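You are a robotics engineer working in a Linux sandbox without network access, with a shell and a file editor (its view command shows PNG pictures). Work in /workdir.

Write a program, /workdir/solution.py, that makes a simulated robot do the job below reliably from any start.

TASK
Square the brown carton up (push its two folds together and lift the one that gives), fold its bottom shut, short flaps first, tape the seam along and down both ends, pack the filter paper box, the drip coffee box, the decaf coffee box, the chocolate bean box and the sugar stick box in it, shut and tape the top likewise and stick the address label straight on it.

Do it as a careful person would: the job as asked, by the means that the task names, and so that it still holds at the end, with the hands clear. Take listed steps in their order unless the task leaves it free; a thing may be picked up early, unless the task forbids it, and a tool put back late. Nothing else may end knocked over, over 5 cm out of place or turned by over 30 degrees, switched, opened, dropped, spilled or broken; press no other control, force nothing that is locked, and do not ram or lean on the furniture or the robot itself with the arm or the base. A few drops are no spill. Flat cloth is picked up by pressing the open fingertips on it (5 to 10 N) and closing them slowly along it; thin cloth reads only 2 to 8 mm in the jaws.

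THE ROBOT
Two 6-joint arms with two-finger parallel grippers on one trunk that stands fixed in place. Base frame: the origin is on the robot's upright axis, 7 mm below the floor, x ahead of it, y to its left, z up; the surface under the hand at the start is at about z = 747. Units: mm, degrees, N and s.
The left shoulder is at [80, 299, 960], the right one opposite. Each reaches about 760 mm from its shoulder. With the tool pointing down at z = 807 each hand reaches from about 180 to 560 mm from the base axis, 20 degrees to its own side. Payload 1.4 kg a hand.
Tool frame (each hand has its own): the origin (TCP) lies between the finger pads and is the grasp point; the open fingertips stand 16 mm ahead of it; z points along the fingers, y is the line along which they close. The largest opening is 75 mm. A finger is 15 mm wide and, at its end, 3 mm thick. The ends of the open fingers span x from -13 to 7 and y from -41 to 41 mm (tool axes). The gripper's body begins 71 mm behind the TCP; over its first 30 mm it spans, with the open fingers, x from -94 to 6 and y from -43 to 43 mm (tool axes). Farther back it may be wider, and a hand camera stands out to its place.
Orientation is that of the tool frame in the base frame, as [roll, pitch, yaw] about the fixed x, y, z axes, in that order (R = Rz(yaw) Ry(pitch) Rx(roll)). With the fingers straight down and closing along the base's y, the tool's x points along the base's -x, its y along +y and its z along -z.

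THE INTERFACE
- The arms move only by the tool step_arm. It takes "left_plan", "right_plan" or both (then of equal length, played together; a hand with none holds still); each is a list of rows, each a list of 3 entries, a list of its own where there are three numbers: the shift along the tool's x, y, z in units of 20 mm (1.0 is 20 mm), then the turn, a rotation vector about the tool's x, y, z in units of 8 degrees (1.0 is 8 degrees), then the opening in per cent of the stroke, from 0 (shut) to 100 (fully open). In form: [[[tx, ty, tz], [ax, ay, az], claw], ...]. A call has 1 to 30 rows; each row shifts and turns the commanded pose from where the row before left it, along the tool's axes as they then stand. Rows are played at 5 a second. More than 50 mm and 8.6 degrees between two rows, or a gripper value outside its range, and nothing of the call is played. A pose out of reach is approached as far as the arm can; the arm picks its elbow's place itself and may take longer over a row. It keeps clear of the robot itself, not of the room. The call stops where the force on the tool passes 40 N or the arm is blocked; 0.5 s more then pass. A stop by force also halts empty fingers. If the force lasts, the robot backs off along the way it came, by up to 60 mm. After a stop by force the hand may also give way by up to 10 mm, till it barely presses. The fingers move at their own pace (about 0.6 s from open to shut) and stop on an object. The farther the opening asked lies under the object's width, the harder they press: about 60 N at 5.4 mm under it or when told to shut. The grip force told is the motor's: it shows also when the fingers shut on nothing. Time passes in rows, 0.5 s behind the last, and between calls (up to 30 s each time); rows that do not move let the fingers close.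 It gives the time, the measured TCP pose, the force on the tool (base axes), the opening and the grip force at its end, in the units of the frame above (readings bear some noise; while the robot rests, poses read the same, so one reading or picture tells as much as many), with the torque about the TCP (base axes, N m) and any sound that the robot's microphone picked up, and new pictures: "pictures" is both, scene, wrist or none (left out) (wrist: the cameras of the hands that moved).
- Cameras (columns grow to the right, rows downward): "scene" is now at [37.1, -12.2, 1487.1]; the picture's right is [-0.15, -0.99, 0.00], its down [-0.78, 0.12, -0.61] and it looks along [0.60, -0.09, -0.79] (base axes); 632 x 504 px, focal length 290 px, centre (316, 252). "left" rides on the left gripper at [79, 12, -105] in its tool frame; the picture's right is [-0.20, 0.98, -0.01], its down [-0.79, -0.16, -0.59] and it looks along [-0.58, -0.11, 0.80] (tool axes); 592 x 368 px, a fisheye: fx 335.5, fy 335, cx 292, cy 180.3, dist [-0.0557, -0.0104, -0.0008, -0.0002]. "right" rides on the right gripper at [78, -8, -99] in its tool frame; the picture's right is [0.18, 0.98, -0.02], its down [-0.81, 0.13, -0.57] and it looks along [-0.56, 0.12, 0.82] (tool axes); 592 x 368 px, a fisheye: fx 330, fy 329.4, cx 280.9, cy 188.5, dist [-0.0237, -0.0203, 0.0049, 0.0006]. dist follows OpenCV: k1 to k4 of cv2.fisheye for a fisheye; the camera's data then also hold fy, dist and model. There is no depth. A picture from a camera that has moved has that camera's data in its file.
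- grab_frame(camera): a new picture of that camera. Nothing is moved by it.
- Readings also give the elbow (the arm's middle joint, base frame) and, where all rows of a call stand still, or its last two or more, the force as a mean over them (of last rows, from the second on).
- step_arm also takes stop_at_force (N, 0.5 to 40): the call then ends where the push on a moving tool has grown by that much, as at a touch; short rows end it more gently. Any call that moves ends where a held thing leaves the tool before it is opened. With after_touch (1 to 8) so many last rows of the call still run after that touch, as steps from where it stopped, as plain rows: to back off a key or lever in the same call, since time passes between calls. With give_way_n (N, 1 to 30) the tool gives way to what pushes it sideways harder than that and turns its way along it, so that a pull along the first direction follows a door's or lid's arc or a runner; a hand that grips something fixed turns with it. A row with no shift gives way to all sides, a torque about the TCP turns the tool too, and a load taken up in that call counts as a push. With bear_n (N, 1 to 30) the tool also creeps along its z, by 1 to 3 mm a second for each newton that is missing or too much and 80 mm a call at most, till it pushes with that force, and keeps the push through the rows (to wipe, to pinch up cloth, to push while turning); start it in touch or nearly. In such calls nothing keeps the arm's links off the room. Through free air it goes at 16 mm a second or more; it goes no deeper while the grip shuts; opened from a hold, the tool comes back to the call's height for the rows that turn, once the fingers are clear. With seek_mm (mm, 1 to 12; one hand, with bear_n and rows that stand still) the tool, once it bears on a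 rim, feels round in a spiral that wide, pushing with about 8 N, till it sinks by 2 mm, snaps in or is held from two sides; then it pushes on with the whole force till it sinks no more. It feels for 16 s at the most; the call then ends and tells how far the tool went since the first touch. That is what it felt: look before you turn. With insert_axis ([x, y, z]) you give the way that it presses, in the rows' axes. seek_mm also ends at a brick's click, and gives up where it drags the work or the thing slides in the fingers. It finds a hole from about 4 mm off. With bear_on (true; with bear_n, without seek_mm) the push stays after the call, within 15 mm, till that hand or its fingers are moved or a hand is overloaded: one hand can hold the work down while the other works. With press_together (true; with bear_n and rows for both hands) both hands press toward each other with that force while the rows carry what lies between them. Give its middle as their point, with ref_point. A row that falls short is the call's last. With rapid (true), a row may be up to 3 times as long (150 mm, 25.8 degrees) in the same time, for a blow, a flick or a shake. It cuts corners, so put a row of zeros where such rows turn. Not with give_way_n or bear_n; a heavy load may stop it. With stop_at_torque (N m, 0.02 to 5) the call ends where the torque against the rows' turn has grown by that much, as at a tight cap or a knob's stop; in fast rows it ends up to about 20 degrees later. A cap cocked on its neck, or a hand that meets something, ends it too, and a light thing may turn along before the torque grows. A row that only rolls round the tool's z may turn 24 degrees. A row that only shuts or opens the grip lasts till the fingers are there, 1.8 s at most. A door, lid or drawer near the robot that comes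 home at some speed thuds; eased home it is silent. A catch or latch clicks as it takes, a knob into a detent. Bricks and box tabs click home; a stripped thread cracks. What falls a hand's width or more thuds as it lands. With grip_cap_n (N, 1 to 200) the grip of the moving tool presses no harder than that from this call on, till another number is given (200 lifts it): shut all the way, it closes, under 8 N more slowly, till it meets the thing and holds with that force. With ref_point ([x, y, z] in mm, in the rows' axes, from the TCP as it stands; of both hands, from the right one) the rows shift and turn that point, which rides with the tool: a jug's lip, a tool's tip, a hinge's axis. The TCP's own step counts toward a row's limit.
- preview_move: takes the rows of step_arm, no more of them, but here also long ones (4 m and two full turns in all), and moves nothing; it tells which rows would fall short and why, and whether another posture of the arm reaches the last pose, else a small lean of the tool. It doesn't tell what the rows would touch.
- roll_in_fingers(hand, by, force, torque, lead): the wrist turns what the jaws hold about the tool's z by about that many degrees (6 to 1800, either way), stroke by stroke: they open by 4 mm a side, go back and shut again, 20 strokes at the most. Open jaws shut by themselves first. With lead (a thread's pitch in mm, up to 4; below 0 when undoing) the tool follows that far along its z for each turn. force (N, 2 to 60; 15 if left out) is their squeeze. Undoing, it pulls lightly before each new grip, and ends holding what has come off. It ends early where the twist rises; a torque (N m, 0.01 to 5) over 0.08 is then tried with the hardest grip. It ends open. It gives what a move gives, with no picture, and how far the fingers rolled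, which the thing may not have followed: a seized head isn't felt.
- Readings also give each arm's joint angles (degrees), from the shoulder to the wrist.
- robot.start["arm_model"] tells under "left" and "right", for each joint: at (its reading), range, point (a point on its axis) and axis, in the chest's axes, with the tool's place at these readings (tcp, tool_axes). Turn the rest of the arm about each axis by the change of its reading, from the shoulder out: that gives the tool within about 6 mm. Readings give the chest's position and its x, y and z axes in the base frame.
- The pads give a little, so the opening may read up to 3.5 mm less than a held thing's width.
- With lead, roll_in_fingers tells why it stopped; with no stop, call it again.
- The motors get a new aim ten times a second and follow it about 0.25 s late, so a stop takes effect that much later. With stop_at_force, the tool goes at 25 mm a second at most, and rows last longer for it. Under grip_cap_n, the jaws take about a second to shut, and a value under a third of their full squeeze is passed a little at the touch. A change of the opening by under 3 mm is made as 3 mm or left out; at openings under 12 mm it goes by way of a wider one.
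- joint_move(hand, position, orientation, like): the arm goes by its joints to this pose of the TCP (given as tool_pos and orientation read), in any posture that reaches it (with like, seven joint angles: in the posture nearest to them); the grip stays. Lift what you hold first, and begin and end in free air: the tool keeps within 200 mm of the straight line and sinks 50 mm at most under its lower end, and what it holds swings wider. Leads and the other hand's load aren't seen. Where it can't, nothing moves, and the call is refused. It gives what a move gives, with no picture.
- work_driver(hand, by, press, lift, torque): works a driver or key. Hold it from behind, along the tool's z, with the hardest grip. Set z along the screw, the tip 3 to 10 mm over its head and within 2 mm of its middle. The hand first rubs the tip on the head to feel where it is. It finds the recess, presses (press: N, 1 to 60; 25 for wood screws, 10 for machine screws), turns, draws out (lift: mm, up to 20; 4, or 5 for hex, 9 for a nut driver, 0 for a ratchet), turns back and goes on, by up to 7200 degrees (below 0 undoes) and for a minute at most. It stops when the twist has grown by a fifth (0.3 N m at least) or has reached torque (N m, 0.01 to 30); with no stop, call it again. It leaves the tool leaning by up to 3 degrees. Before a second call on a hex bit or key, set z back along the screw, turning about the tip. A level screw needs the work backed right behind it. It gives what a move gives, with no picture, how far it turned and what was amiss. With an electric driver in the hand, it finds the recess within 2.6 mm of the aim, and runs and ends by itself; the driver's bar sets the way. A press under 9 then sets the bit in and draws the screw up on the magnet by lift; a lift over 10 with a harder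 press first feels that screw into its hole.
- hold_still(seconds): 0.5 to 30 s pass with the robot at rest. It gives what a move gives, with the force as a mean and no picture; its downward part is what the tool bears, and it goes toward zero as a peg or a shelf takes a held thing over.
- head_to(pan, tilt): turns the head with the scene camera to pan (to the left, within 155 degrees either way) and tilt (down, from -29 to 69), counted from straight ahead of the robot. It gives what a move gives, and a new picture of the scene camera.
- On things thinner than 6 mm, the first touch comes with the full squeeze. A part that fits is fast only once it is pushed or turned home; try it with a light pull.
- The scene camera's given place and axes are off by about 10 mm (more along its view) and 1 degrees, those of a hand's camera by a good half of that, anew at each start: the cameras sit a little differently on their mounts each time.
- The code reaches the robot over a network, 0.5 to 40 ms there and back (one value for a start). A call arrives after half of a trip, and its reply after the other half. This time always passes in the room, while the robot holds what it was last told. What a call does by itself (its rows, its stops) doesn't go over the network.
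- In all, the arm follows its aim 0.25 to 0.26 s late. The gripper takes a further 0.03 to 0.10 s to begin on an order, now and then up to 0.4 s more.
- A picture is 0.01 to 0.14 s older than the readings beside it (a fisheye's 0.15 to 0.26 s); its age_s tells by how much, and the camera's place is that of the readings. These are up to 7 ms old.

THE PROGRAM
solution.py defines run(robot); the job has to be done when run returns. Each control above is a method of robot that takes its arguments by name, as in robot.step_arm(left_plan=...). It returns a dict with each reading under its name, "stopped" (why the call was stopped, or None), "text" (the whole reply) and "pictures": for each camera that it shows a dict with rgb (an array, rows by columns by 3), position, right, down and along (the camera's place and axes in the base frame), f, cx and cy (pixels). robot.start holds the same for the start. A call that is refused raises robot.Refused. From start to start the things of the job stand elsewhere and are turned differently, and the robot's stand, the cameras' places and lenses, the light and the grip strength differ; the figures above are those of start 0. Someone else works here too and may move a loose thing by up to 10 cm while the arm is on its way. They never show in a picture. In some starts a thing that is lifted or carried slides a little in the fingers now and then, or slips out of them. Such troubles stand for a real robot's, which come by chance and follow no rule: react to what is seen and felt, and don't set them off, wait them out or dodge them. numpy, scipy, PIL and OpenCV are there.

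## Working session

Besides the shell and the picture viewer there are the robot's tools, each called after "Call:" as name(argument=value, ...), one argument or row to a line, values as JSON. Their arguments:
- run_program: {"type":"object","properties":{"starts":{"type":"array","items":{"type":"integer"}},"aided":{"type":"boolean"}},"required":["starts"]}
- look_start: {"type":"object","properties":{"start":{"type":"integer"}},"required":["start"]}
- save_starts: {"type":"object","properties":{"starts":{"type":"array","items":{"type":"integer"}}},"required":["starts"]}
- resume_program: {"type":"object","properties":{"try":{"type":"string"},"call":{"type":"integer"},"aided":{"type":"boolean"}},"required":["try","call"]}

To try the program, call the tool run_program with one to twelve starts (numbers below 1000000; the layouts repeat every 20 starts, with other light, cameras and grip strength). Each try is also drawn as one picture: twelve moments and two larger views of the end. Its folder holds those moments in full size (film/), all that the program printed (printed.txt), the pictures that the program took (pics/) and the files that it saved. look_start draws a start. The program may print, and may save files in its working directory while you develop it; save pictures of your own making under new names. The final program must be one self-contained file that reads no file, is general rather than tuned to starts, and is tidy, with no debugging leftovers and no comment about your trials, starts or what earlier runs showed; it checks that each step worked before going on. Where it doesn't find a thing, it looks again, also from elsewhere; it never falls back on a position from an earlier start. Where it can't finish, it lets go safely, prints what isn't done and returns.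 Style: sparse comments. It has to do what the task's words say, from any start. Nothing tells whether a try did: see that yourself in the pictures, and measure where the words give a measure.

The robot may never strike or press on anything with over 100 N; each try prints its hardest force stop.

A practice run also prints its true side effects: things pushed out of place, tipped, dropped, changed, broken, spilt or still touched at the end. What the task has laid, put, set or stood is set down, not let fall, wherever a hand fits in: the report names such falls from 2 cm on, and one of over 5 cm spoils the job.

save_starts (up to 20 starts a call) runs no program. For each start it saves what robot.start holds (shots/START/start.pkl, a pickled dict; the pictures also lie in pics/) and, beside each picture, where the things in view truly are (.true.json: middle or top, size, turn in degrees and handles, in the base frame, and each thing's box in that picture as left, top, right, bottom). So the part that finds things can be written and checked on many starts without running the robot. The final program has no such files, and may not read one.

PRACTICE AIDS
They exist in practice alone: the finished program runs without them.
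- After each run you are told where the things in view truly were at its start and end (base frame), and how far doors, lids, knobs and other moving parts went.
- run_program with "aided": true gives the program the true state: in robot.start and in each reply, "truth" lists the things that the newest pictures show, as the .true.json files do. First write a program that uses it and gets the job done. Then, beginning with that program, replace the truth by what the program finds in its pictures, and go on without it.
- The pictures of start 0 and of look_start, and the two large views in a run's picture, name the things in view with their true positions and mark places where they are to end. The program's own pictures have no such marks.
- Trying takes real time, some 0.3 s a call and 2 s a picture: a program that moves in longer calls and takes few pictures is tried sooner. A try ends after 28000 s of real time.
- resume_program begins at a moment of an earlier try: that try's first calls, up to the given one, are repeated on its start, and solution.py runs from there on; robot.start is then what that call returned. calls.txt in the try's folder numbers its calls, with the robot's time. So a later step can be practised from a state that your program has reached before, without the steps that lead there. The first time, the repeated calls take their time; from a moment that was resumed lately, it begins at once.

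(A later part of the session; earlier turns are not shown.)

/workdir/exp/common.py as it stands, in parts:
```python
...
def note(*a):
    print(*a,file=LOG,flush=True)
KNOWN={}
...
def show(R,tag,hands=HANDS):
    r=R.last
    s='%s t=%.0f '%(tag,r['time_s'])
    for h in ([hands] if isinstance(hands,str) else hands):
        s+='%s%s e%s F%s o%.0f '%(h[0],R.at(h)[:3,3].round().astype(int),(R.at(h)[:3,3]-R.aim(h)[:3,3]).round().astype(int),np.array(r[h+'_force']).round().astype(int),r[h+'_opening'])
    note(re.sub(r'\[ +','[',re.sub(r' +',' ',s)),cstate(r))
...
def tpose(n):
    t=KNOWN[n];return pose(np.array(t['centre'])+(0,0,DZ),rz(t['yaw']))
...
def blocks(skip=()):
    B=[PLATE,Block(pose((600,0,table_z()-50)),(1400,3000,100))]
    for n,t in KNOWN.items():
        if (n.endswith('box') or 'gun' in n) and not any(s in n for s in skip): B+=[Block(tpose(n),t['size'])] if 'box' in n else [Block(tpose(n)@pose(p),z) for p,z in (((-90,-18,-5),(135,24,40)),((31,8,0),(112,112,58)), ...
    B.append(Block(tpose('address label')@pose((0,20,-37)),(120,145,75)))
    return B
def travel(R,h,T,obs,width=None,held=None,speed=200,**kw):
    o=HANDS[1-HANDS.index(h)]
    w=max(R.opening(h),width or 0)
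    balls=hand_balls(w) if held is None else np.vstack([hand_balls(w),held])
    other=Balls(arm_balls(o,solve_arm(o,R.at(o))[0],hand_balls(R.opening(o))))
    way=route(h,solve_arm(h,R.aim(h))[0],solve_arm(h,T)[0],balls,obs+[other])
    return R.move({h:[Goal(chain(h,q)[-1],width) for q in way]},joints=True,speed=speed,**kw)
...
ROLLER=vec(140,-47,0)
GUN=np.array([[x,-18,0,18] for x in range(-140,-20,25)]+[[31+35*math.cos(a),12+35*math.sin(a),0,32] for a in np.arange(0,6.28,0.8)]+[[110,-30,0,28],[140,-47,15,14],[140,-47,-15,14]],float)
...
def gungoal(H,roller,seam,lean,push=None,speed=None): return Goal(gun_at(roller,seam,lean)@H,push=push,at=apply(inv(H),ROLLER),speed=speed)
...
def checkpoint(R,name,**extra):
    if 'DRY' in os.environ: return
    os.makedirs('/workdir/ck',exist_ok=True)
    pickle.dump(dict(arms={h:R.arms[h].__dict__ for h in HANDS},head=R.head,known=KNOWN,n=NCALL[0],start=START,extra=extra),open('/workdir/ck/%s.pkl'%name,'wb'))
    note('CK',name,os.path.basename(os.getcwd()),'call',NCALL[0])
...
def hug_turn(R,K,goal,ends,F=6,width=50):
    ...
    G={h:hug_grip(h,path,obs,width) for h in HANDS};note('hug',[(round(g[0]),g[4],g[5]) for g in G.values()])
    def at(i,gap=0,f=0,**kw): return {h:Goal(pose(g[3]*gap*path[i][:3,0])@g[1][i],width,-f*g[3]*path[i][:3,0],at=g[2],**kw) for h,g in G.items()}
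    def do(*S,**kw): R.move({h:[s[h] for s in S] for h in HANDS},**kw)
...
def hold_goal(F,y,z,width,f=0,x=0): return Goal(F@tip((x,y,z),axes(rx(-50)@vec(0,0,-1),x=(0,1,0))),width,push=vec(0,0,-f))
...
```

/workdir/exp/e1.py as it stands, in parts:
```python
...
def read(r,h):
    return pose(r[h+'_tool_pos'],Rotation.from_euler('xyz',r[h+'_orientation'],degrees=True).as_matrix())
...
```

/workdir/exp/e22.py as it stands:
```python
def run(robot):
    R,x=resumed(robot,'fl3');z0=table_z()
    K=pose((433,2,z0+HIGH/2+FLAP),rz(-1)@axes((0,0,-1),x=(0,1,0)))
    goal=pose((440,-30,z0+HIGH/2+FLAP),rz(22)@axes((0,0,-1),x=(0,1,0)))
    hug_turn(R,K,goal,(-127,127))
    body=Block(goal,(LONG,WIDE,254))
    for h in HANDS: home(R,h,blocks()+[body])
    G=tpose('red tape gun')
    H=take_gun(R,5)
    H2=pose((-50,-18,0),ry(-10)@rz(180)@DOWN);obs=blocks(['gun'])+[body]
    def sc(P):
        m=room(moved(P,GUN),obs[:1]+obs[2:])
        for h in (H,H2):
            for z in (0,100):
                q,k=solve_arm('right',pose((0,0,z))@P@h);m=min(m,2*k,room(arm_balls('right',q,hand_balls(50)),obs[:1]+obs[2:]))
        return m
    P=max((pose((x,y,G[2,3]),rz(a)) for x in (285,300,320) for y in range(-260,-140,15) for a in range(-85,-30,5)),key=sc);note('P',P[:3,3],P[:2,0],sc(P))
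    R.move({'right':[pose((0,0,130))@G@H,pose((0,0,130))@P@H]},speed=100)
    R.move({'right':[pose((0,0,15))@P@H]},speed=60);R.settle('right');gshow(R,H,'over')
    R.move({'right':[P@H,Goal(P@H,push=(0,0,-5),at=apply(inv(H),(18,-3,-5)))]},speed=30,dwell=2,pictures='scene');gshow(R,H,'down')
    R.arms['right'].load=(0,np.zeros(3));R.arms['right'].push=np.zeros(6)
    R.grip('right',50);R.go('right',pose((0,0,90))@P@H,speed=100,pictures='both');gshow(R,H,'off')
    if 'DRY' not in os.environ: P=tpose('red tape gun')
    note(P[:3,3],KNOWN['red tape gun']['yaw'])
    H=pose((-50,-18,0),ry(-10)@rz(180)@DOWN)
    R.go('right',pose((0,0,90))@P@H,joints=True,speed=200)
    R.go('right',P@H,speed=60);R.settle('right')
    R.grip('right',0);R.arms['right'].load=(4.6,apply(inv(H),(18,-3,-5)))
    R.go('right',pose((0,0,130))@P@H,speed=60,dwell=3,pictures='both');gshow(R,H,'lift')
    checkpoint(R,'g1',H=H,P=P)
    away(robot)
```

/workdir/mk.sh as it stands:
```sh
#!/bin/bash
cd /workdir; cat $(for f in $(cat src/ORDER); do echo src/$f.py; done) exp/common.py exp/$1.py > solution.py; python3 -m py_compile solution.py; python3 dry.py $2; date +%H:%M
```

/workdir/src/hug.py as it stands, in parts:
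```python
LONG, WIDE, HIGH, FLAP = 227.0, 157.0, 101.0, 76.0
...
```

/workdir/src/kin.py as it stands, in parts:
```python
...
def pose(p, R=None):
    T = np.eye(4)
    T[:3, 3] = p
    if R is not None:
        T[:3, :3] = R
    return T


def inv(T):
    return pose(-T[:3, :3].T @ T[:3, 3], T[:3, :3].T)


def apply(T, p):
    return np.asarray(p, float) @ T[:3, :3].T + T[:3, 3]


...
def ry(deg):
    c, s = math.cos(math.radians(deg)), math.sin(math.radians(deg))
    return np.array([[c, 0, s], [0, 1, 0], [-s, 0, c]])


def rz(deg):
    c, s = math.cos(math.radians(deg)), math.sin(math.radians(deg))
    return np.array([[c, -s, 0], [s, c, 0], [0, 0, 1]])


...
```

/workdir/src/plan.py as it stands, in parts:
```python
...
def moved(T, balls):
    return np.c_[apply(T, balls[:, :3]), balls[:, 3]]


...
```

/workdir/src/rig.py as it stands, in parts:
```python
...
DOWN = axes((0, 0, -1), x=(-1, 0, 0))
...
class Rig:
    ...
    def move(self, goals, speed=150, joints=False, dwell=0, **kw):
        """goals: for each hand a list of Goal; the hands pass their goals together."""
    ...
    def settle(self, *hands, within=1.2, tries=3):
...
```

```bash
cd /workdir && python3 - <<'E'
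s=open('exp/e22.py').read()
s=s.replace("(440,-30,z0+HIGH/2+FLAP),rz(22)","(445,45,z0+HIGH/2+FLAP),rz(40)").replace("pose((-50,-18,0),ry(-10)@rz(180)@DOWN)","pose((-45,-18,0),rz(180)@DOWN)").replace("P=tpose('red tape gun')","P=pose((-3,4,0))@tpose('red tape gun')")
s=s.replace("""    checkpoint(R,'g1',H=H,P=P)
""","""    c=KNOWN['brown carton inside'];F=pose((445,45,z0+177),rz(40)) if 'DRY' in os.environ else pose((c['top'][0]-4,c['top'][1]+4,z0+177),rz(c['yaw']+90));seam=math.degrees(math.atan2(F[1,0],F[0,0]))-90;note(F[:3,3],seam)
    def gun(y,z,lean,push=(0,0,0),**kw): return gungoal(H,apply(F,(0,y,z)),seam,lean,F[:3,:3]@push,**kw)
    def do(tag,*G,**kw):
        R.move({'right':list(G)},pictures='scene',speed=40,dwell=3,**kw);note(tag,apply(inv(F)@R.at('right')@inv(H),ROLLER).round(),(R.last['right_force']@F[:3,:3]).round())
    travel(R,'left',hold_goal(F,40,70,70).T,blocks(['gun'])+[body],70)
    R.move({'left':[hold_goal(F,40,40,70),hold_goal(F,40,25,60,8),hold_goal(F,40,15,50,11),hold_goal(F,40,4,40,13)]},speed=30,dwell=3,pictures='both');show(R,'hold','left')
    travel(R,'right',gun(-160,-45,5).T,blocks(['gun'])+[body],held=moved(inv(H),GUN),speed=120)
    R.settle('right')
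    checkpoint(R,'g2',H=H,P=P,F=F)
    do('up',gun(-125,-45,5),gun(-125,-45,5,(0,4,0)),gun(-125,-10,5,(0,4,0)))
    do('top',gun(-125,0,10,(0,3,0)),gun(-122,8,20,(0,2,-2)),gun(-113,12,25,(0,0,-5)),gun(-70,12,30,(0,0,-6)))
    checkpoint(R,'g3',H=H,P=P,F=F)
""")
open('exp/e27.py','w').write(s)
E
./mk.sh e27
```

```text
hug [(11, 350, 14), (7, 105, -35)]
down t=16 l[367 140 907] e[5 -5 7] F[0 0 0] o50 r[509 -38 87
  File "/workdir/solution.py", line 847, in do
    def do(*S,**kw): R.move({h:[s[h] for s in S] for h in HANDS},**kw)
                     ~~~~~~^^^^^^^^^^^^^^^^^^^^^^^^^^^^^^^^^^^^^^^^^^^
  File "/workdir/solution.py", line 329, in move
    self.arms[h].motor_angles(g.T)
    ~~~~~~~~~~~~~~~~~~~~~~~~~^^^^^
  File "/workdir/solution.py", line 233, in motor_angles
    raise Trouble("the %s hand cannot reach %s" % (self.hand, T[:3, 3].round()))
<run_path>.Trouble: the right hand cannot reach [539. -73. 881.]

02:31
```

```bash
cd /workdir && sed -i 's/Goal(pose(g\[3\]\*gap\*path\[i\]\[:3,0\])@g\[1\]\[i\],/Goal(g[1][i]@pose((0,0,-gap)),/' exp/common.py && sed -i 's/(445,45,/(438,50,/g' exp/e27.py && ./mk.sh e27
```

```text
    tq [0.0, -0.01, -0.01] roller [ 364. -298.  788.]
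    tq [0.0, -0.01, -0.01] roller [ 357. -299.  764.]
    tq [0.0, -0.01, -0.01] roller [ 364. -294.  866.]
[ 320. -155.  772.] 6.0
    tq [0.0, -0.01, -0.01] roller [ 371. -301.  925.]
[438.  50. 920.] -50.0
up [ 25. -86.  46.] [-0. -1.  0.]
top [-10. -67. -11.] [-0. -1.  0.]
top [-10. -67. -11.] [-0. -1.  0.]
dry ok
02:31
```

```bash
cd /workdir && ls && wc -l src/*.py exp/common.py && cat exp/e27.py
```

```text
L
__pycache__
an1.py
an2.py
an3.py
an4.py
an5.py
an6.py
an7.py
ba.py
ba2.py
ba3.py
cal
ck
crop.py
dev.py
dry.py
exp
lay.py
mk.sh
mont.py
pics
recal.py
runs
sfm.py
shots
solution.py
src
start0
t.py
t2.py
v
  190 src/calib.py
   40 src/cam.py
   43 src/hug.py
  134 src/kin.py
   98 src/plan.py
  210 src/rig.py
  180 exp/common.py
  895 total
def run(robot):
    R,x=resumed(robot,'fl3');z0=table_z()
    K=pose((433,2,z0+HIGH/2+FLAP),rz(-1)@axes((0,0,-1),x=(0,1,0)))
    goal=pose((438,50,z0+HIGH/2+FLAP),rz(40)@axes((0,0,-1),x=(0,1,0)))
    hug_turn(R,K,goal,(-127,127))
    body=Block(goal,(LONG,WIDE,254))
    for h in HANDS: home(R,h,blocks()+[body])
    G=tpose('red tape gun')
    H=take_gun(R,5)
    H2=pose((-45,-18,0),rz(180)@DOWN);obs=blocks(['gun'])+[body]
    def sc(P):
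        m=room(moved(P,GUN),obs[:1]+obs[2:])
        for h in (H,H2):
            for z in (0,100):
                q,k=solve_arm('right',pose((0,0,z))@P@h);m=min(m,2*k,room(arm_balls('right',q,hand_balls(50)),obs[:1]+obs[2:]))
        return m
    P=max((pose((x,y,G[2,3]),rz(a)) for x in (285,300,320) for y in range(-260,-140,15) for a in range(-85,-30,5)),key=sc);note('P',P[:3,3],P[:2,0],sc(P))
    R.move({'right':[pose((0,0,130))@G@H,pose((0,0,130))@P@H]},speed=100)
    R.move({'right':[pose((0,0,15))@P@H]},speed=60);R.settle('right');gshow(R,H,'over')
    R.move({'right':[P@H,Goal(P@H,push=(0,0,-5),at=apply(inv(H),(18,-3,-5)))]},speed=30,dwell=2,pictures='scene');gshow(R,H,'down')
    R.arms['right'].load=(0,np.zeros(3));R.arms['right'].push=np.zeros(6)
    R.grip('right',50);R.go('right',pose((0,0,90))@P@H,speed=100,pictures='both');gshow(R,H,'off')
    if 'DRY' not in os.environ: P=pose((-3,4,0))@tpose('red tape gun')
    note(P[:3,3],KNOWN['red tape gun']['yaw'])
    H=pose((-45,-18,0),rz(180)@DOWN)
    R.go('right',pose((0,0,90))@P@H,joints=True,speed=200)
    R.go('right',P@H,speed=60);R.settle('right')
    R.grip('right',0);R.arms['right'].load=(4.6,apply(inv(H),(18,-3,-5)))
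    R.go('right',pose((0,0,130))@P@H,speed=60,dwell=3,pictures='both');gshow(R,H,'lift')
    c=KNOWN['brown carton inside'];F=pose((438,50,z0+177),rz(40)) if 'DRY' in os.environ else pose((c['top'][0]-4,c['top'][1]+4,z0+177),rz(c['yaw']+90));seam=math.degrees(math.atan2(F[1,0],F[0,0]))-90;note(F[:3,3],seam)
    def gun(y,z,lean,push=(0,0,0),**kw): return gungoal(H,apply(F,(0,y,z)),seam,lean,F[:3,:3]@push,**kw)
    def do(tag,*G,**kw):
        R.move({'right':list(G)},pictures='scene',speed=40,dwell=3,**kw);note(tag,apply(inv(F)@R.at('right')@inv(H),ROLLER).round(),(R.last['right_force']@F[:3,:3]).round())
    travel(R,'left',hold_goal(F,40,70,70).T,blocks(['gun'])+[body],70)
    R.move({'left':[hold_goal(F,40,40,70),hold_goal(F,40,25,60,8),hold_goal(F,40,15,50,11),hold_goal(F,40,4,40,13)]},speed=30,dwell=3,pictures='both');show(R,'hold','left')
    travel(R,'right',gun(-160,-45,5).T,blocks(['gun'])+[body],held=moved(inv(H),GUN),speed=120)
    R.settle('right')
    checkpoint(R,'g2',H=H,P=P,F=F)
    do('up',gun(-125,-45,5),gun(-125,-45,5,(0,4,0)),gun(-125,-10,5,(0,4,0)))
    do('top',gun(-125,0,10,(0,3,0)),gun(-122,8,20,(0,2,-2)),gun(-113,12,25,(0,0,-5)),gun(-70,12,30,(0,0,-6)))
    checkpoint(R,'g3',H=H,P=P,F=F)
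    away(robot)
```

Call:
resume_program(
  try="038_start0",
  call=83,
  aided=true,
)

```text
start 0: the program ran to its end; ended at 289 s after 36 calls; force stops 0; side effects: mo carton front bottom is still touched; mo gun is still touched; picture: runs/046_start0/film.png
truly, at the start (base frame, mm): brown carton middle [436.0, 54.0, 748.0], turned -94.0 degrees; filter paper box middle [618.0, 102.0, 761.0], turned 123.0 degrees; brown carton inside top [392.0, 57.0, 825.0], turned -94.0 degrees; drip coffee box middle [556.0, 224.0, 767.0], turned -10.0 degrees; decaf coffee box middle [620.0, 367.0, 767.0], turned 90.0 degrees; chocolate bean box middle [439.0, 298.0, 764.0], turned 178.0 degrees; sugar stick box middle [324.0, 360.0, 762.0], turned 8.0 degrees; address label middle [374.0, -428.0, 822.0], turned -94.0 degrees; brown carton back bottom flap middle [338.0, -90.0, 758.0], turned to 0.0 degrees (shut 90.0, open 0.0); brown carton front bottom flap middle [348.0, 60.0, 748.0], turned to 0.0 degrees (shut 90.0, open 0.0); brown carton back wall middle [427.0, -95.0, 758.0], turned to 178.0 degrees (shut 90.0, open 0.0); brown carton left bottom flap middle [354.0, 95.0, 755.0], turned to 0.0 degrees (shut 90.0, open 0.0); brown carton left wall middle [439.0, 89.0, 755.0], turned to 2.0 degrees (shut 90.0, open 0.0); brown carton back top flap middle [516.0, -101.0, 758.0], turned to 0.0 degrees (shut 90.0, open 0.0); brown carton front top flap middle [525.0, 49.0, 748.0], turned to 0.0 degrees (shut 90.0, open 0.0); brown carton left top flap middle [523.0, 84.0, 755.0], turned to 0.0 degrees (shut 90.0, open 0.0)
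truly, at the end (base frame, mm): brown carton middle [384.0, -8.0, 873.0], turned -48.0 degrees; filter paper box middle [623.0, 99.0, 761.0], turned 122.0 degrees; drip coffee box middle [556.0, 224.0, 767.0], turned -10.0 degrees; decaf coffee box middle [620.0, 367.0, 767.0], turned 90.0 degrees; brown carton left bottom flap middle [393.0, 95.0, 918.0], turned to 93.0 degrees (shut 90.0, open 0.0); brown carton front bottom flap middle [413.0, 18.0, 924.0], turned to 90.4 degrees (shut 90.0, open 0.0); brown carton back bottom flap middle [474.0, 65.0, 924.0], turned to 90.1 degrees (shut 90.0, open 0.0); red tape gun middle [470.0, 10.0, 1084.0], turned -46.0 degrees; brown carton left wall middle [368.0, 124.0, 873.0], turned to 87.5 degrees (shut 90.0, open 0.0); brown carton back wall middle [502.0, 90.0, 873.0], turned to 92.5 degrees (shut 90.0, open 0.0); brown carton left top flap middle [369.0, 124.0, 788.0], turned to 1.1 degrees (shut 90.0, open 0.0); brown carton back top flap middle [502.0, 90.0, 784.0], turned to 1.1 degrees (shut 90.0, open 0.0); carton leaflet middle [790.0, -43.0, 879.0], turned -94.0 degrees
truly, parts that move: brown carton back bottom flap turns from 90 (shut) to 0 (open) degrees: 0 at the start, 0 to 90.1 on the way, 90.1 at the end; brown carton front bottom flap turns from 90 (shut) to 0 (open) degrees: 0 at the start, 0 to 90.4 on the way, 90.4 at the end; brown carton back wall turns from 90 (shut) to 0 (open) degrees: 178 at the start, 91.6 to 178 on the way, 92.5 at the end; brown carton left bottom flap turns from 90 (shut) to 0 (open) degrees: 0 at the start, 0 to 94.2 on the way, 93 at the end; brown carton left wall turns from 90 (shut) to 0 (open) degrees: 2 at the start, 2 to 88.4 on the way, 87.5 at the end; brown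 carton back top flap turns from 90 (shut) to 0 (open) degrees: 0 at the start, -0.3 to 1.2 on the way, 1.1 at the end; brown carton front top flap turns from 90 (shut) to 0 (open) degrees: 0 at the start, 0 to 2 on the way, 0.9 at the end; brown carton left top flap turns from 90 (shut) to 0 (open) degrees: 0 at the start, 0 to 1.1 on the way, 1.1 at the end
```

```bash
cd /workdir && ./L 1 220; cat exp/common.py
```

```text
runs/046_start0
hug [(11, 335, 24), (10, 110, -35)]
hug t=207 l[434 133 895] e[-2 1 -1] F[1 6 0] o50 r[428 -128 881] e[0 0 0] F[-1 -7 1] o50  C[362  -2 874] y-89 t90 bbf=49 bw=92 fbf=52 lbf=93 ltf=1 lw=88 rbf=93 rw=88 
mid t=210 l[392 150 907] e[0 1 -3] F[0 6 -2] o50 r[475 -97 892] e[-1 1 -4] F[-1 -5 1] o50  C[369  -5 885] y-69 t90 bbf=49 bw=92 fbf=52 lbf=93 ltf=1 lw=88 rbf=93 rw=88 
down t=212 l[354 151 895] e[-1 1 -1] F[-4 5 2] o50 r[518 -51 881] e[-2 1 -1] F[3 -5 0] o50  C[386  -6 873] y-48 t90 bbf=49 bw=93 fbf=52 lbf=93 ltf=1 lw=87 rbf=93 rw=87 
released t=214 l[343 167 900] e[-1 1 0] F[1 -1 -1] o50 r[522 -72 886] e[0 0 0] F[-2 0 0] o50  C[385  -6 873] y-48 t90 bbf=49 bw=93 fbf=52 lbf=93 ltf=1 lw=87 rbf=93 rw=87 
lift t=233 l[291 464 957] e[1 3 -3] F[0 -1 0] o50 r[421 -307 871] e[1 -1 -1] F[0 0 -5] o22  C[385  -6 873] y-48 t90 fbf=52 ftf=1 lw=87 rbf=93 rw=87 
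    tq [-0.08, 0.32, 0.03] roller [ 613. -317.  871.] cerr [ 2. -7. -3.] herr [ 2. -5. -2.] tilt 1
P [ 320. -155.  772.] [ 0.6 -0.8] 39.91933370691864
over t=242 l[291 464 957] e[1 3 -3] F[0 -1 -2] o50 r[276 -124 786] e[0 1 -1] F[-1 -1 -2] o22  C[385  -6 873] y-48 t90 fbf=52 ftf=1 lbf=93 ltf=1 lw=87 rbf=93 rw=87 
    tq [0.2, 0.23, -0.05] roller [ 362. -296.  786.] cerr [ 7.  2. -5.] herr [ 7.  4. -3.] tilt 1
down t=244 l[291 464 957] e[1 3 -3] F[-1 0 0] o50 r[276 -126 775] e[-1 -1 3] F[1 0 7] o22  C[385  -6 873] y-48 t90 fbf=52 ftf=1 lbf=93 ltf=1 lw=87 rbf=93 rw=87 
    tq [-0.13, 0.28, -0.04] roller [ 363. -297.  777.] cerr [ 8.  2. -4.] herr [ 8.  5. -3.] tilt 1
off t=247 l[291 464 957] e[1 3 -3] F[-1 -1 -1] o50 r[278 -123 862] e[2 1 0] F[0 0 -1] o50  C[385  -6 873] y-48 t90 bbf=49 bw=93 fbf=52 ftf=1 lbf=93 ltf=1 lw=87 rbf=93 
    tq [-0.01, 0.01, 0.0] roller [ 366. -294.  863.] cerr [  9.  -1. -91.] herr [  9.   1. -90.] tilt 0
[ 324. -157.  772.] -56.0
lift t=261 l[291 464 957] e[1 3 -3] F[0 0 -1] o50 r[285 -131 902] e[1 -1 0] F[1 -1 -5] o22  C[385  -6 873] y-48 t90 bbf=49 fbf=52 ftf=1 lbf=93 lw=87 rbf=93 rw=87 
    tq [0.19, 0.22, 0.0] roller [ 363. -301.  904.] cerr [ 5.  1. -2.] herr [ 6.  3. -1.] tilt 1
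[438.  49. 920.] -48.0
hold t=270 l[402 89 931] e[-1 1 -4] F[1 0 16] o39  C[384  -8 873] y-48 t90 bbf=89 bw=93 fbf=90 lbf=93 ltf=1 lw=87 rbf=93 rw=87 
CK g2 046_start0 call 116
  !call 117  heard: rip
up [  -0. -126.  -13.] [ 0. -3. -5.]
  !call 118  heard: rip, rip
top [ -2. -75.  10.] [-2. -1.  2.]
CK g3 046_start0 call 118

import os, sys, json, pickle, re, atexit
np.set_printoptions(precision=1,suppress=True,linewidth=200)
START=int(re.search(r'start(\d+)',os.getcwd()).group(1)) if 'start' in os.getcwd() else -1
LOG=open('log.txt','w')
def note(*a):
    print(*a,file=LOG,flush=True)
KNOWN={}
def truth(r):
    T={t['name']:t for t in r.get('truth',[])}
    KNOWN.update(T)
    return T
def cstate(r):
    T=truth(r);s=''
    if 'brown carton' in T: c=T['brown carton'];s+='C%s y%g t%g '%(np.array(c['centre']).astype(int),c['yaw'],c['tilt'])
    for n,t in sorted(T.items()):
        if 'now' in t and abs(t['now'])>0.5: s+=''.join(w[0] for w in n.split()[2:])+'=%.0f '%t['now']
    return s
def show(R,tag,hands=HANDS):
    r=R.last
    s='%s t=%.0f '%(tag,r['time_s'])
    for h in ([hands] if isinstance(hands,str) else hands):
        s+='%s%s e%s F%s o%.0f '%(h[0],R.at(h)[:3,3].round().astype(int),(R.at(h)[:3,3]-R.aim(h)[:3,3]).round().astype(int),np.array(r[h+'_force']).round().astype(int),r[h+'_opening'])
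    note(re.sub(r'\[ +','[',re.sub(r' +',' ',s)),cstate(r))
def save_views(views,name):
    pickle.dump([v.__dict__ for v in views],open(name,'wb'))
def calibrated(robot):
    R=Rig(robot);truth(robot.start)
    f='/workdir/cal/%d.pkl'%START
    if os.path.exists(f):
        d=pickle.load(open(f,'rb'));R.head=d['head']
        for h in HANDS: R.arms[h].zero,R.arms[h].mount=d[h]
        for h in HANDS: R.go(h, chain(h, vec(*PARK))[-1], STROKE, joints=True, speed=200)
        truth(R.call('head_to',pan=0,tilt=56))
    else:
        views=survey(R);truth(R.last)
        save_views(views,'/workdir/cal/%d_views.pkl'%START)
        t=time.time();fit_calibration(R,views);note('cpu',time.time()-t)
        pickle.dump({'head':R.head,**{h:(R.arms[h].zero,R.arms[h].mount) for h in HANDS}},open(f,'wb'))
    truth(R.call('grab_frame',camera='scene'))
    return R
def preload():
    for n,t in json.load(open(f'/workdir/cal/{START%20}_truth.json')).items(): KNOWN.setdefault(n,t)
    for c in ('scene','left','right'):
        for t in json.load(open(f'/workdir/shots/{START%20}/pics/000_{c}.true.json'))['things']: KNOWN.setdefault(t['name'],t)
def tip(p,Q): return pose(p,Q)@pose((0,0,-16))
def park(R,*hands):
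    R.move({h:Goal(chain(h, vec(*PARK))[-1]) for h in hands or HANDS},joints=True,speed=200)
DZ={0:-4}.get(START,-4)
def tpose(n):
    t=KNOWN[n];return pose(np.array(t['centre'])+(0,0,DZ),rz(t['yaw']))
def table_z(): return json.load(open(f'/workdir/shots/{START%20}/pics/000_scene.true.json')) and min(t['foot_top_z'][0] for n,t in KNOWN.items() if 'foot_top_z' in t and 'box' in n)+DZ
def blocks(skip=()):
    B=[PLATE,Block(pose((600,0,table_z()-50)),(1400,3000,100))]
    for n,t in KNOWN.items():
        if (n.endswith('box') or 'gun' in n) and not any(s in n for s in skip): B+=[Block(tpose(n),t['size'])] if 'box' in n else [Block(tpose(n)@pose(p),z) for p,z in (((-90,-18,-5),(135,24,40)),((31,8,0),(112,112,58)),((115,-35,0),(80,50,58)))]
    B.append(Block(tpose('address label')@pose((0,20,-37)),(120,145,75)))
    return B
def travel(R,h,T,obs,width=None,held=None,speed=200,**kw):
    o=HANDS[1-HANDS.index(h)]
    w=max(R.opening(h),width or 0)
    balls=hand_balls(w) if held is None else np.vstack([hand_balls(w),held])
    other=Balls(arm_balls(o,solve_arm(o,R.at(o))[0],hand_balls(R.opening(o))))
    way=route(h,solve_arm(h,R.aim(h))[0],solve_arm(h,T)[0],balls,obs+[other])
    return R.move({h:[Goal(chain(h,q)[-1],width) for q in way]},joints=True,speed=speed,**kw)
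def home(R,h,obs,**kw): travel(R,h,chain(h,vec(*PARK))[-1],obs,**kw)
def shoot(R,h,cam,target,obs):
    best=None
    for a in range(-180,180,10):
      for tilt,pan in ((0,0),(12,0),(0,20),(0,-20),(-10,20),(-10,-20)):
        T=pose(cam,axes(vec(*target)-cam,x=(0.01,1,0))@rz(a)@rx(-tilt)@ry(pan))@inv(R.arms[h].mount)
        q,m=solve_arm(h,T)
        if m>0: m=min(m,room(arm_balls(h,q,hand_balls(75)),obs)-15,15)+tilt*0.1
        if best is None or m>best[0]: best=(m,T)
    if best[0]<1.5: note('skip view',cam);return
    travel(R,h,best[1],obs,75,dwell=3);return R.look(h)
ROLLER=vec(140,-47,0)
GUN=np.array([[x,-18,0,18] for x in range(-140,-20,25)]+[[31+35*math.cos(a),12+35*math.sin(a),0,32] for a in np.arange(0,6.28,0.8)]+[[110,-30,0,28],[140,-47,15,14],[140,-47,-15,14]],float)
def gun_at(roller,seam,lean): return pose(roller,rz(seam)@ry(90-lean)@rx(90))@pose(-ROLLER)
def gshow(R,H,tag):
    show(R,tag)
    g=truth(R.last).get('red tape gun');G=R.at('right')@inv(H)
    note('    tq',R.last['right_wrist_torque'],'roller',apply(G,ROLLER).round(),*(['cerr',apply(inv(G),np.array(g['centre'])+(0,0,DZ)).round(),'herr',(apply(inv(G),np.array(g['handles'][0])+(0,0,DZ))-(-94,-18,0)).round(),'tilt',g['tilt']] if g else []))
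def gungoal(H,roller,seam,lean,push=None,speed=None): return Goal(gun_at(roller,seam,lean)@H,push=push,at=apply(inv(H),ROLLER),speed=speed)
def take_gun(R,th=35,gx=-50):
    G=tpose('red tape gun')
    H=pose((gx,-18,0),ry(-th)@DOWN)
    travel(R,'right',pose((0,0,60))@G@H,blocks(),50);R.go('right',G@H,speed=60);R.settle('right')
    R.grip('right',0);R.arms['right'].load=(4.6,apply(inv(H),(18,-3,-5)))
    R.go('right',pose((0,0,100))@G@H,speed=60,dwell=3,pictures='scene');gshow(R,H,'lift')
    return H

_call=Rig.call
NCALL=[0]
def call(self,name,**kw):
    r=_call(self,name,**kw);NCALL[0]+=1;truth(r)
    extra=[l for l in r['text'].split('\n') if l and not re.match(r'(time_s|left_|right_|chest|head pan|left joints|right joints|stops so|stopped)',l) and 'mean' not in l and 'picture' not in l.lower()]
    if (extra or r['stopped']) and name!='grab_frame': note('  !call',NCALL[0],(r['stopped'] or '')[:90],*[e.replace('approached as far as the arm can','')[:130] for e in extra])
    return r
Rig.call=call
def carton_frame():
    c=KNOWN['brown carton inside']
    return pose((c['top'][0],c['top'][1],table_z()),rz(c['yaw']+90))@pose((44.5,0,0))

def away(robot): robot.head_to(pan=150,tilt=-20)
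def checkpoint(R,name,**extra):
    if 'DRY' in os.environ: return
    os.makedirs('/workdir/ck',exist_ok=True)
    pickle.dump(dict(arms={h:R.arms[h].__dict__ for h in HANDS},head=R.head,known=KNOWN,n=NCALL[0],start=START,extra=extra),open('/workdir/ck/%s.pkl'%name,'wb'))
    note('CK',name,os.path.basename(os.getcwd()),'call',NCALL[0])
def resumed(robot,name):
    global START
    d=pickle.load(open('/workdir/ck/%s.pkl'%name,'rb'))
    R=Rig.__new__(Rig);R.robot=robot;R.last=robot.start;R.head=d['head'];R.arms={}
    for h in HANDS: R.arms[h]=Arm.__new__(Arm);R.arms[h].__dict__.update(d['arms'][h])
    if 'DRY' in os.environ:
        for h in HANDS: robot.put(h,R.arms[h].sent[:3,3],Rotation.from_matrix(R.arms[h].sent[:3,:3]));robot.r[h+'_opening']=R.arms[h].width
        R.last=dict(robot.r)
    KNOWN.update(d['known']);NCALL[0]=d['n'];START=d['start']
    return R,d['extra']
def true_carton(R):
    T=truth(R.call('grab_frame',camera='scene'))
    c=lambda n: vec(*T['brown carton'+n]['centre'])+(0,0,DZ)
    w=[n for n in (' back wall',' left wall',' right wall') if 'brown carton'+n in T]
    z=unit(T['brown carton'+w[0]]['axis']);z=z if w[0]==' right wall' and False else -z
    return T,c,z
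def hug_turn(R,K,goal,ends,F=6,width=50):
    z0=table_z();obs=blocks()
    path=rolled(K,goal,z0,ends)
    G={h:hug_grip(h,path,obs,width) for h in HANDS};note('hug',[(round(g[0]),g[4],g[5]) for g in G.values()])
    def at(i,gap=0,f=0,**kw): return {h:Goal(g[1][i]@pose((0,0,-gap)),width,-f*g[3]*path[i][:3,0],at=g[2],**kw) for h,g in G.items()}
    def do(*S,**kw): R.move({h:[s[h] for s in S] for h in HANDS},**kw)
    body=Block(K@pose((0,0,sum(ends)/2)),(LONG,WIDE,ends[1]-ends[0]))
    for h in HANDS: travel(R,h,at(0,20)[h].T,obs+[body],width)
    do(at(0,0),at(0,0,F),speed=40,dwell=2,pictures='scene');show(R,'hug')
    do(*[at(i,0,F) for i in range(1,8)],speed=60,pictures='scene');show(R,'mid')
    do(*[at(i,0,F) for i in range(8,len(path))],speed=60,dwell=3,pictures='scene');show(R,'down')
    do(at(-1,0,0),at(-1,20),speed=40,dwell=2,pictures='scene');show(R,'released')
def square_up(R,C):
    z0=C[2,3]
    RL=rx(-35)@ry(-10)@DOWN
    L=lambda y,z: C@tip((0,y,z),RL)
    Rr=lambda y,z,t=-18,p=-15: C@tip((0,y,z),rx(t)@ry(p)@DOWN)
    travel(R,'left',L(125,50),blocks(),0);travel(R,'right',Rr(-275,70),blocks(),0)
    R.move({'left':[L(125,1),Goal(L(125,1),push=(0,0,-3))],'right':[Rr(-275,0),Goal(Rr(-275,0),push=(0,0,-3))]},speed=60,dwell=2)
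    zl,zr=[apply(R.at(h),(0,0,16))[2]-z0 for h in HANDS];note(zl,zr)
    def both(a,F,beta=None):
        y=-114-150*math.cos(math.radians(a));z=150*math.sin(math.radians(a))
        d=C[:3,:3]@unit((0,112-y,-z))*F
        if beta: d=C[:3,:3]@rx(-beta)[:,1]*F
        sh=np.interp(a,(30,90),(0,-105));y+=sh
        return Goal(L(112+sh,zl+np.interp(a,(20,45),(0,3))),push=-d*(1,1,0)),Goal(Rr(y,zr+1+z,np.interp(a,(20,90),(-18,-35)),np.interp(a,(30,135),(-15,-25))),push=d)
    def do(*G,**kw): R.move({'left':[g[0] for g in G],'right':[g[1] for g in G]},**kw)
    do(both(0,0),both(0,7),both(10,9),both(10,26),speed=30,dwell=2,pictures='scene');show(R,'open')
    do(*[both(a,F) for a,F in ((15,22),(22,19),(30,15),(45,10),(60,7),(75,5),(90,4))],speed=40,pictures='scene');show(R,'90')
    R.move({'right':both(95,7,72)[1]},dwell=2)
    R.move({'left':[Goal(L(10,zl+3)),Goal(L(120,80))]},speed=60)
    R.move({'right':[both(a,F,75)[1] for a,F in ((110,6),(120,5),(130,4.5),(136,4))]},speed=40,dwell=5,pictures='scene');show(R,'over','right')
    R.move({'right':[both(a,F,75)[1] for a,F in ((125,2),(110,1),(100,0))]+[pose((0,-30,50))@both(100,0)[1].T]},speed=40,pictures='scene');show(R,'off','right')
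def flapnow(R,end,names): return [truth(R.last).get('brown carton %s %s flap'%(h,end),{}).get('now') for h in names]
def short_goal(F,h,a,f=0,r=55):
    s=side(h);tilt=np.interp(a,(0,110,170),(55,35,12))
    p=vec(0,s*111,-2)+rx(s*a)@vec(0,s*6,r)
    return Goal(F@tip(p,ry(-12)@axes(rx(-s*tilt)@vec(0,0,-1),x=(0,s,0))),push=f*F[:3,:3]@rx(s*a)@vec(0,-s,0))
def long_goal(F,h,a,f=0,r=55):
    s=side(h);tilt=50
    p=vec(-s*76,0,0)+ry(s*a)@vec(-s*5,s*0,r)
    return Goal(F@tip(p,ry(-35 if h=='left' else 0)@axes(rx(-s*tilt)@vec(0,0,-1),x=(0,s,0))),push=f*F[:3,:3]@ry(s*a)@vec(s,0,0))
def near_goal(F,a,f=0,r=58):
    p=vec(-76,0,2)+ry(a)@vec(-3,0,r)
    return Goal(F@tip(p,ry(-np.interp(a,(0,90),(65,60)))@DOWN),60,push=f*F[:3,:3]@ry(a)@vec(1,0,0))
def far_goal(F,a,f=0,r=58):
    p=vec(76,0,2)+ry(-a)@vec(5,-5,r)
    return Goal(F@tip(p,ry(np.interp(a,(0,90),(-8,15)))@axes(rx(-50)@vec(0,0,-1),x=(0,1,0))),0,push=f*F[:3,:3]@ry(-a)@vec(-1,0,0))
def hold_goal(F,y,z,width,f=0,x=0): return Goal(F@tip((x,y,z),axes(rx(-50)@vec(0,0,-1),x=(0,1,0))),width,push=vec(0,0,-f))
def names(R): note([n for n in truth(R.last) if 'carton' not in n and 'box' not in n])
def attach(robot,name,n,hands=HANDS):
    R,x=resumed(robot,name);NCALL[0]=n
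    for h in hands: R.resync(h)
    return R,x
```

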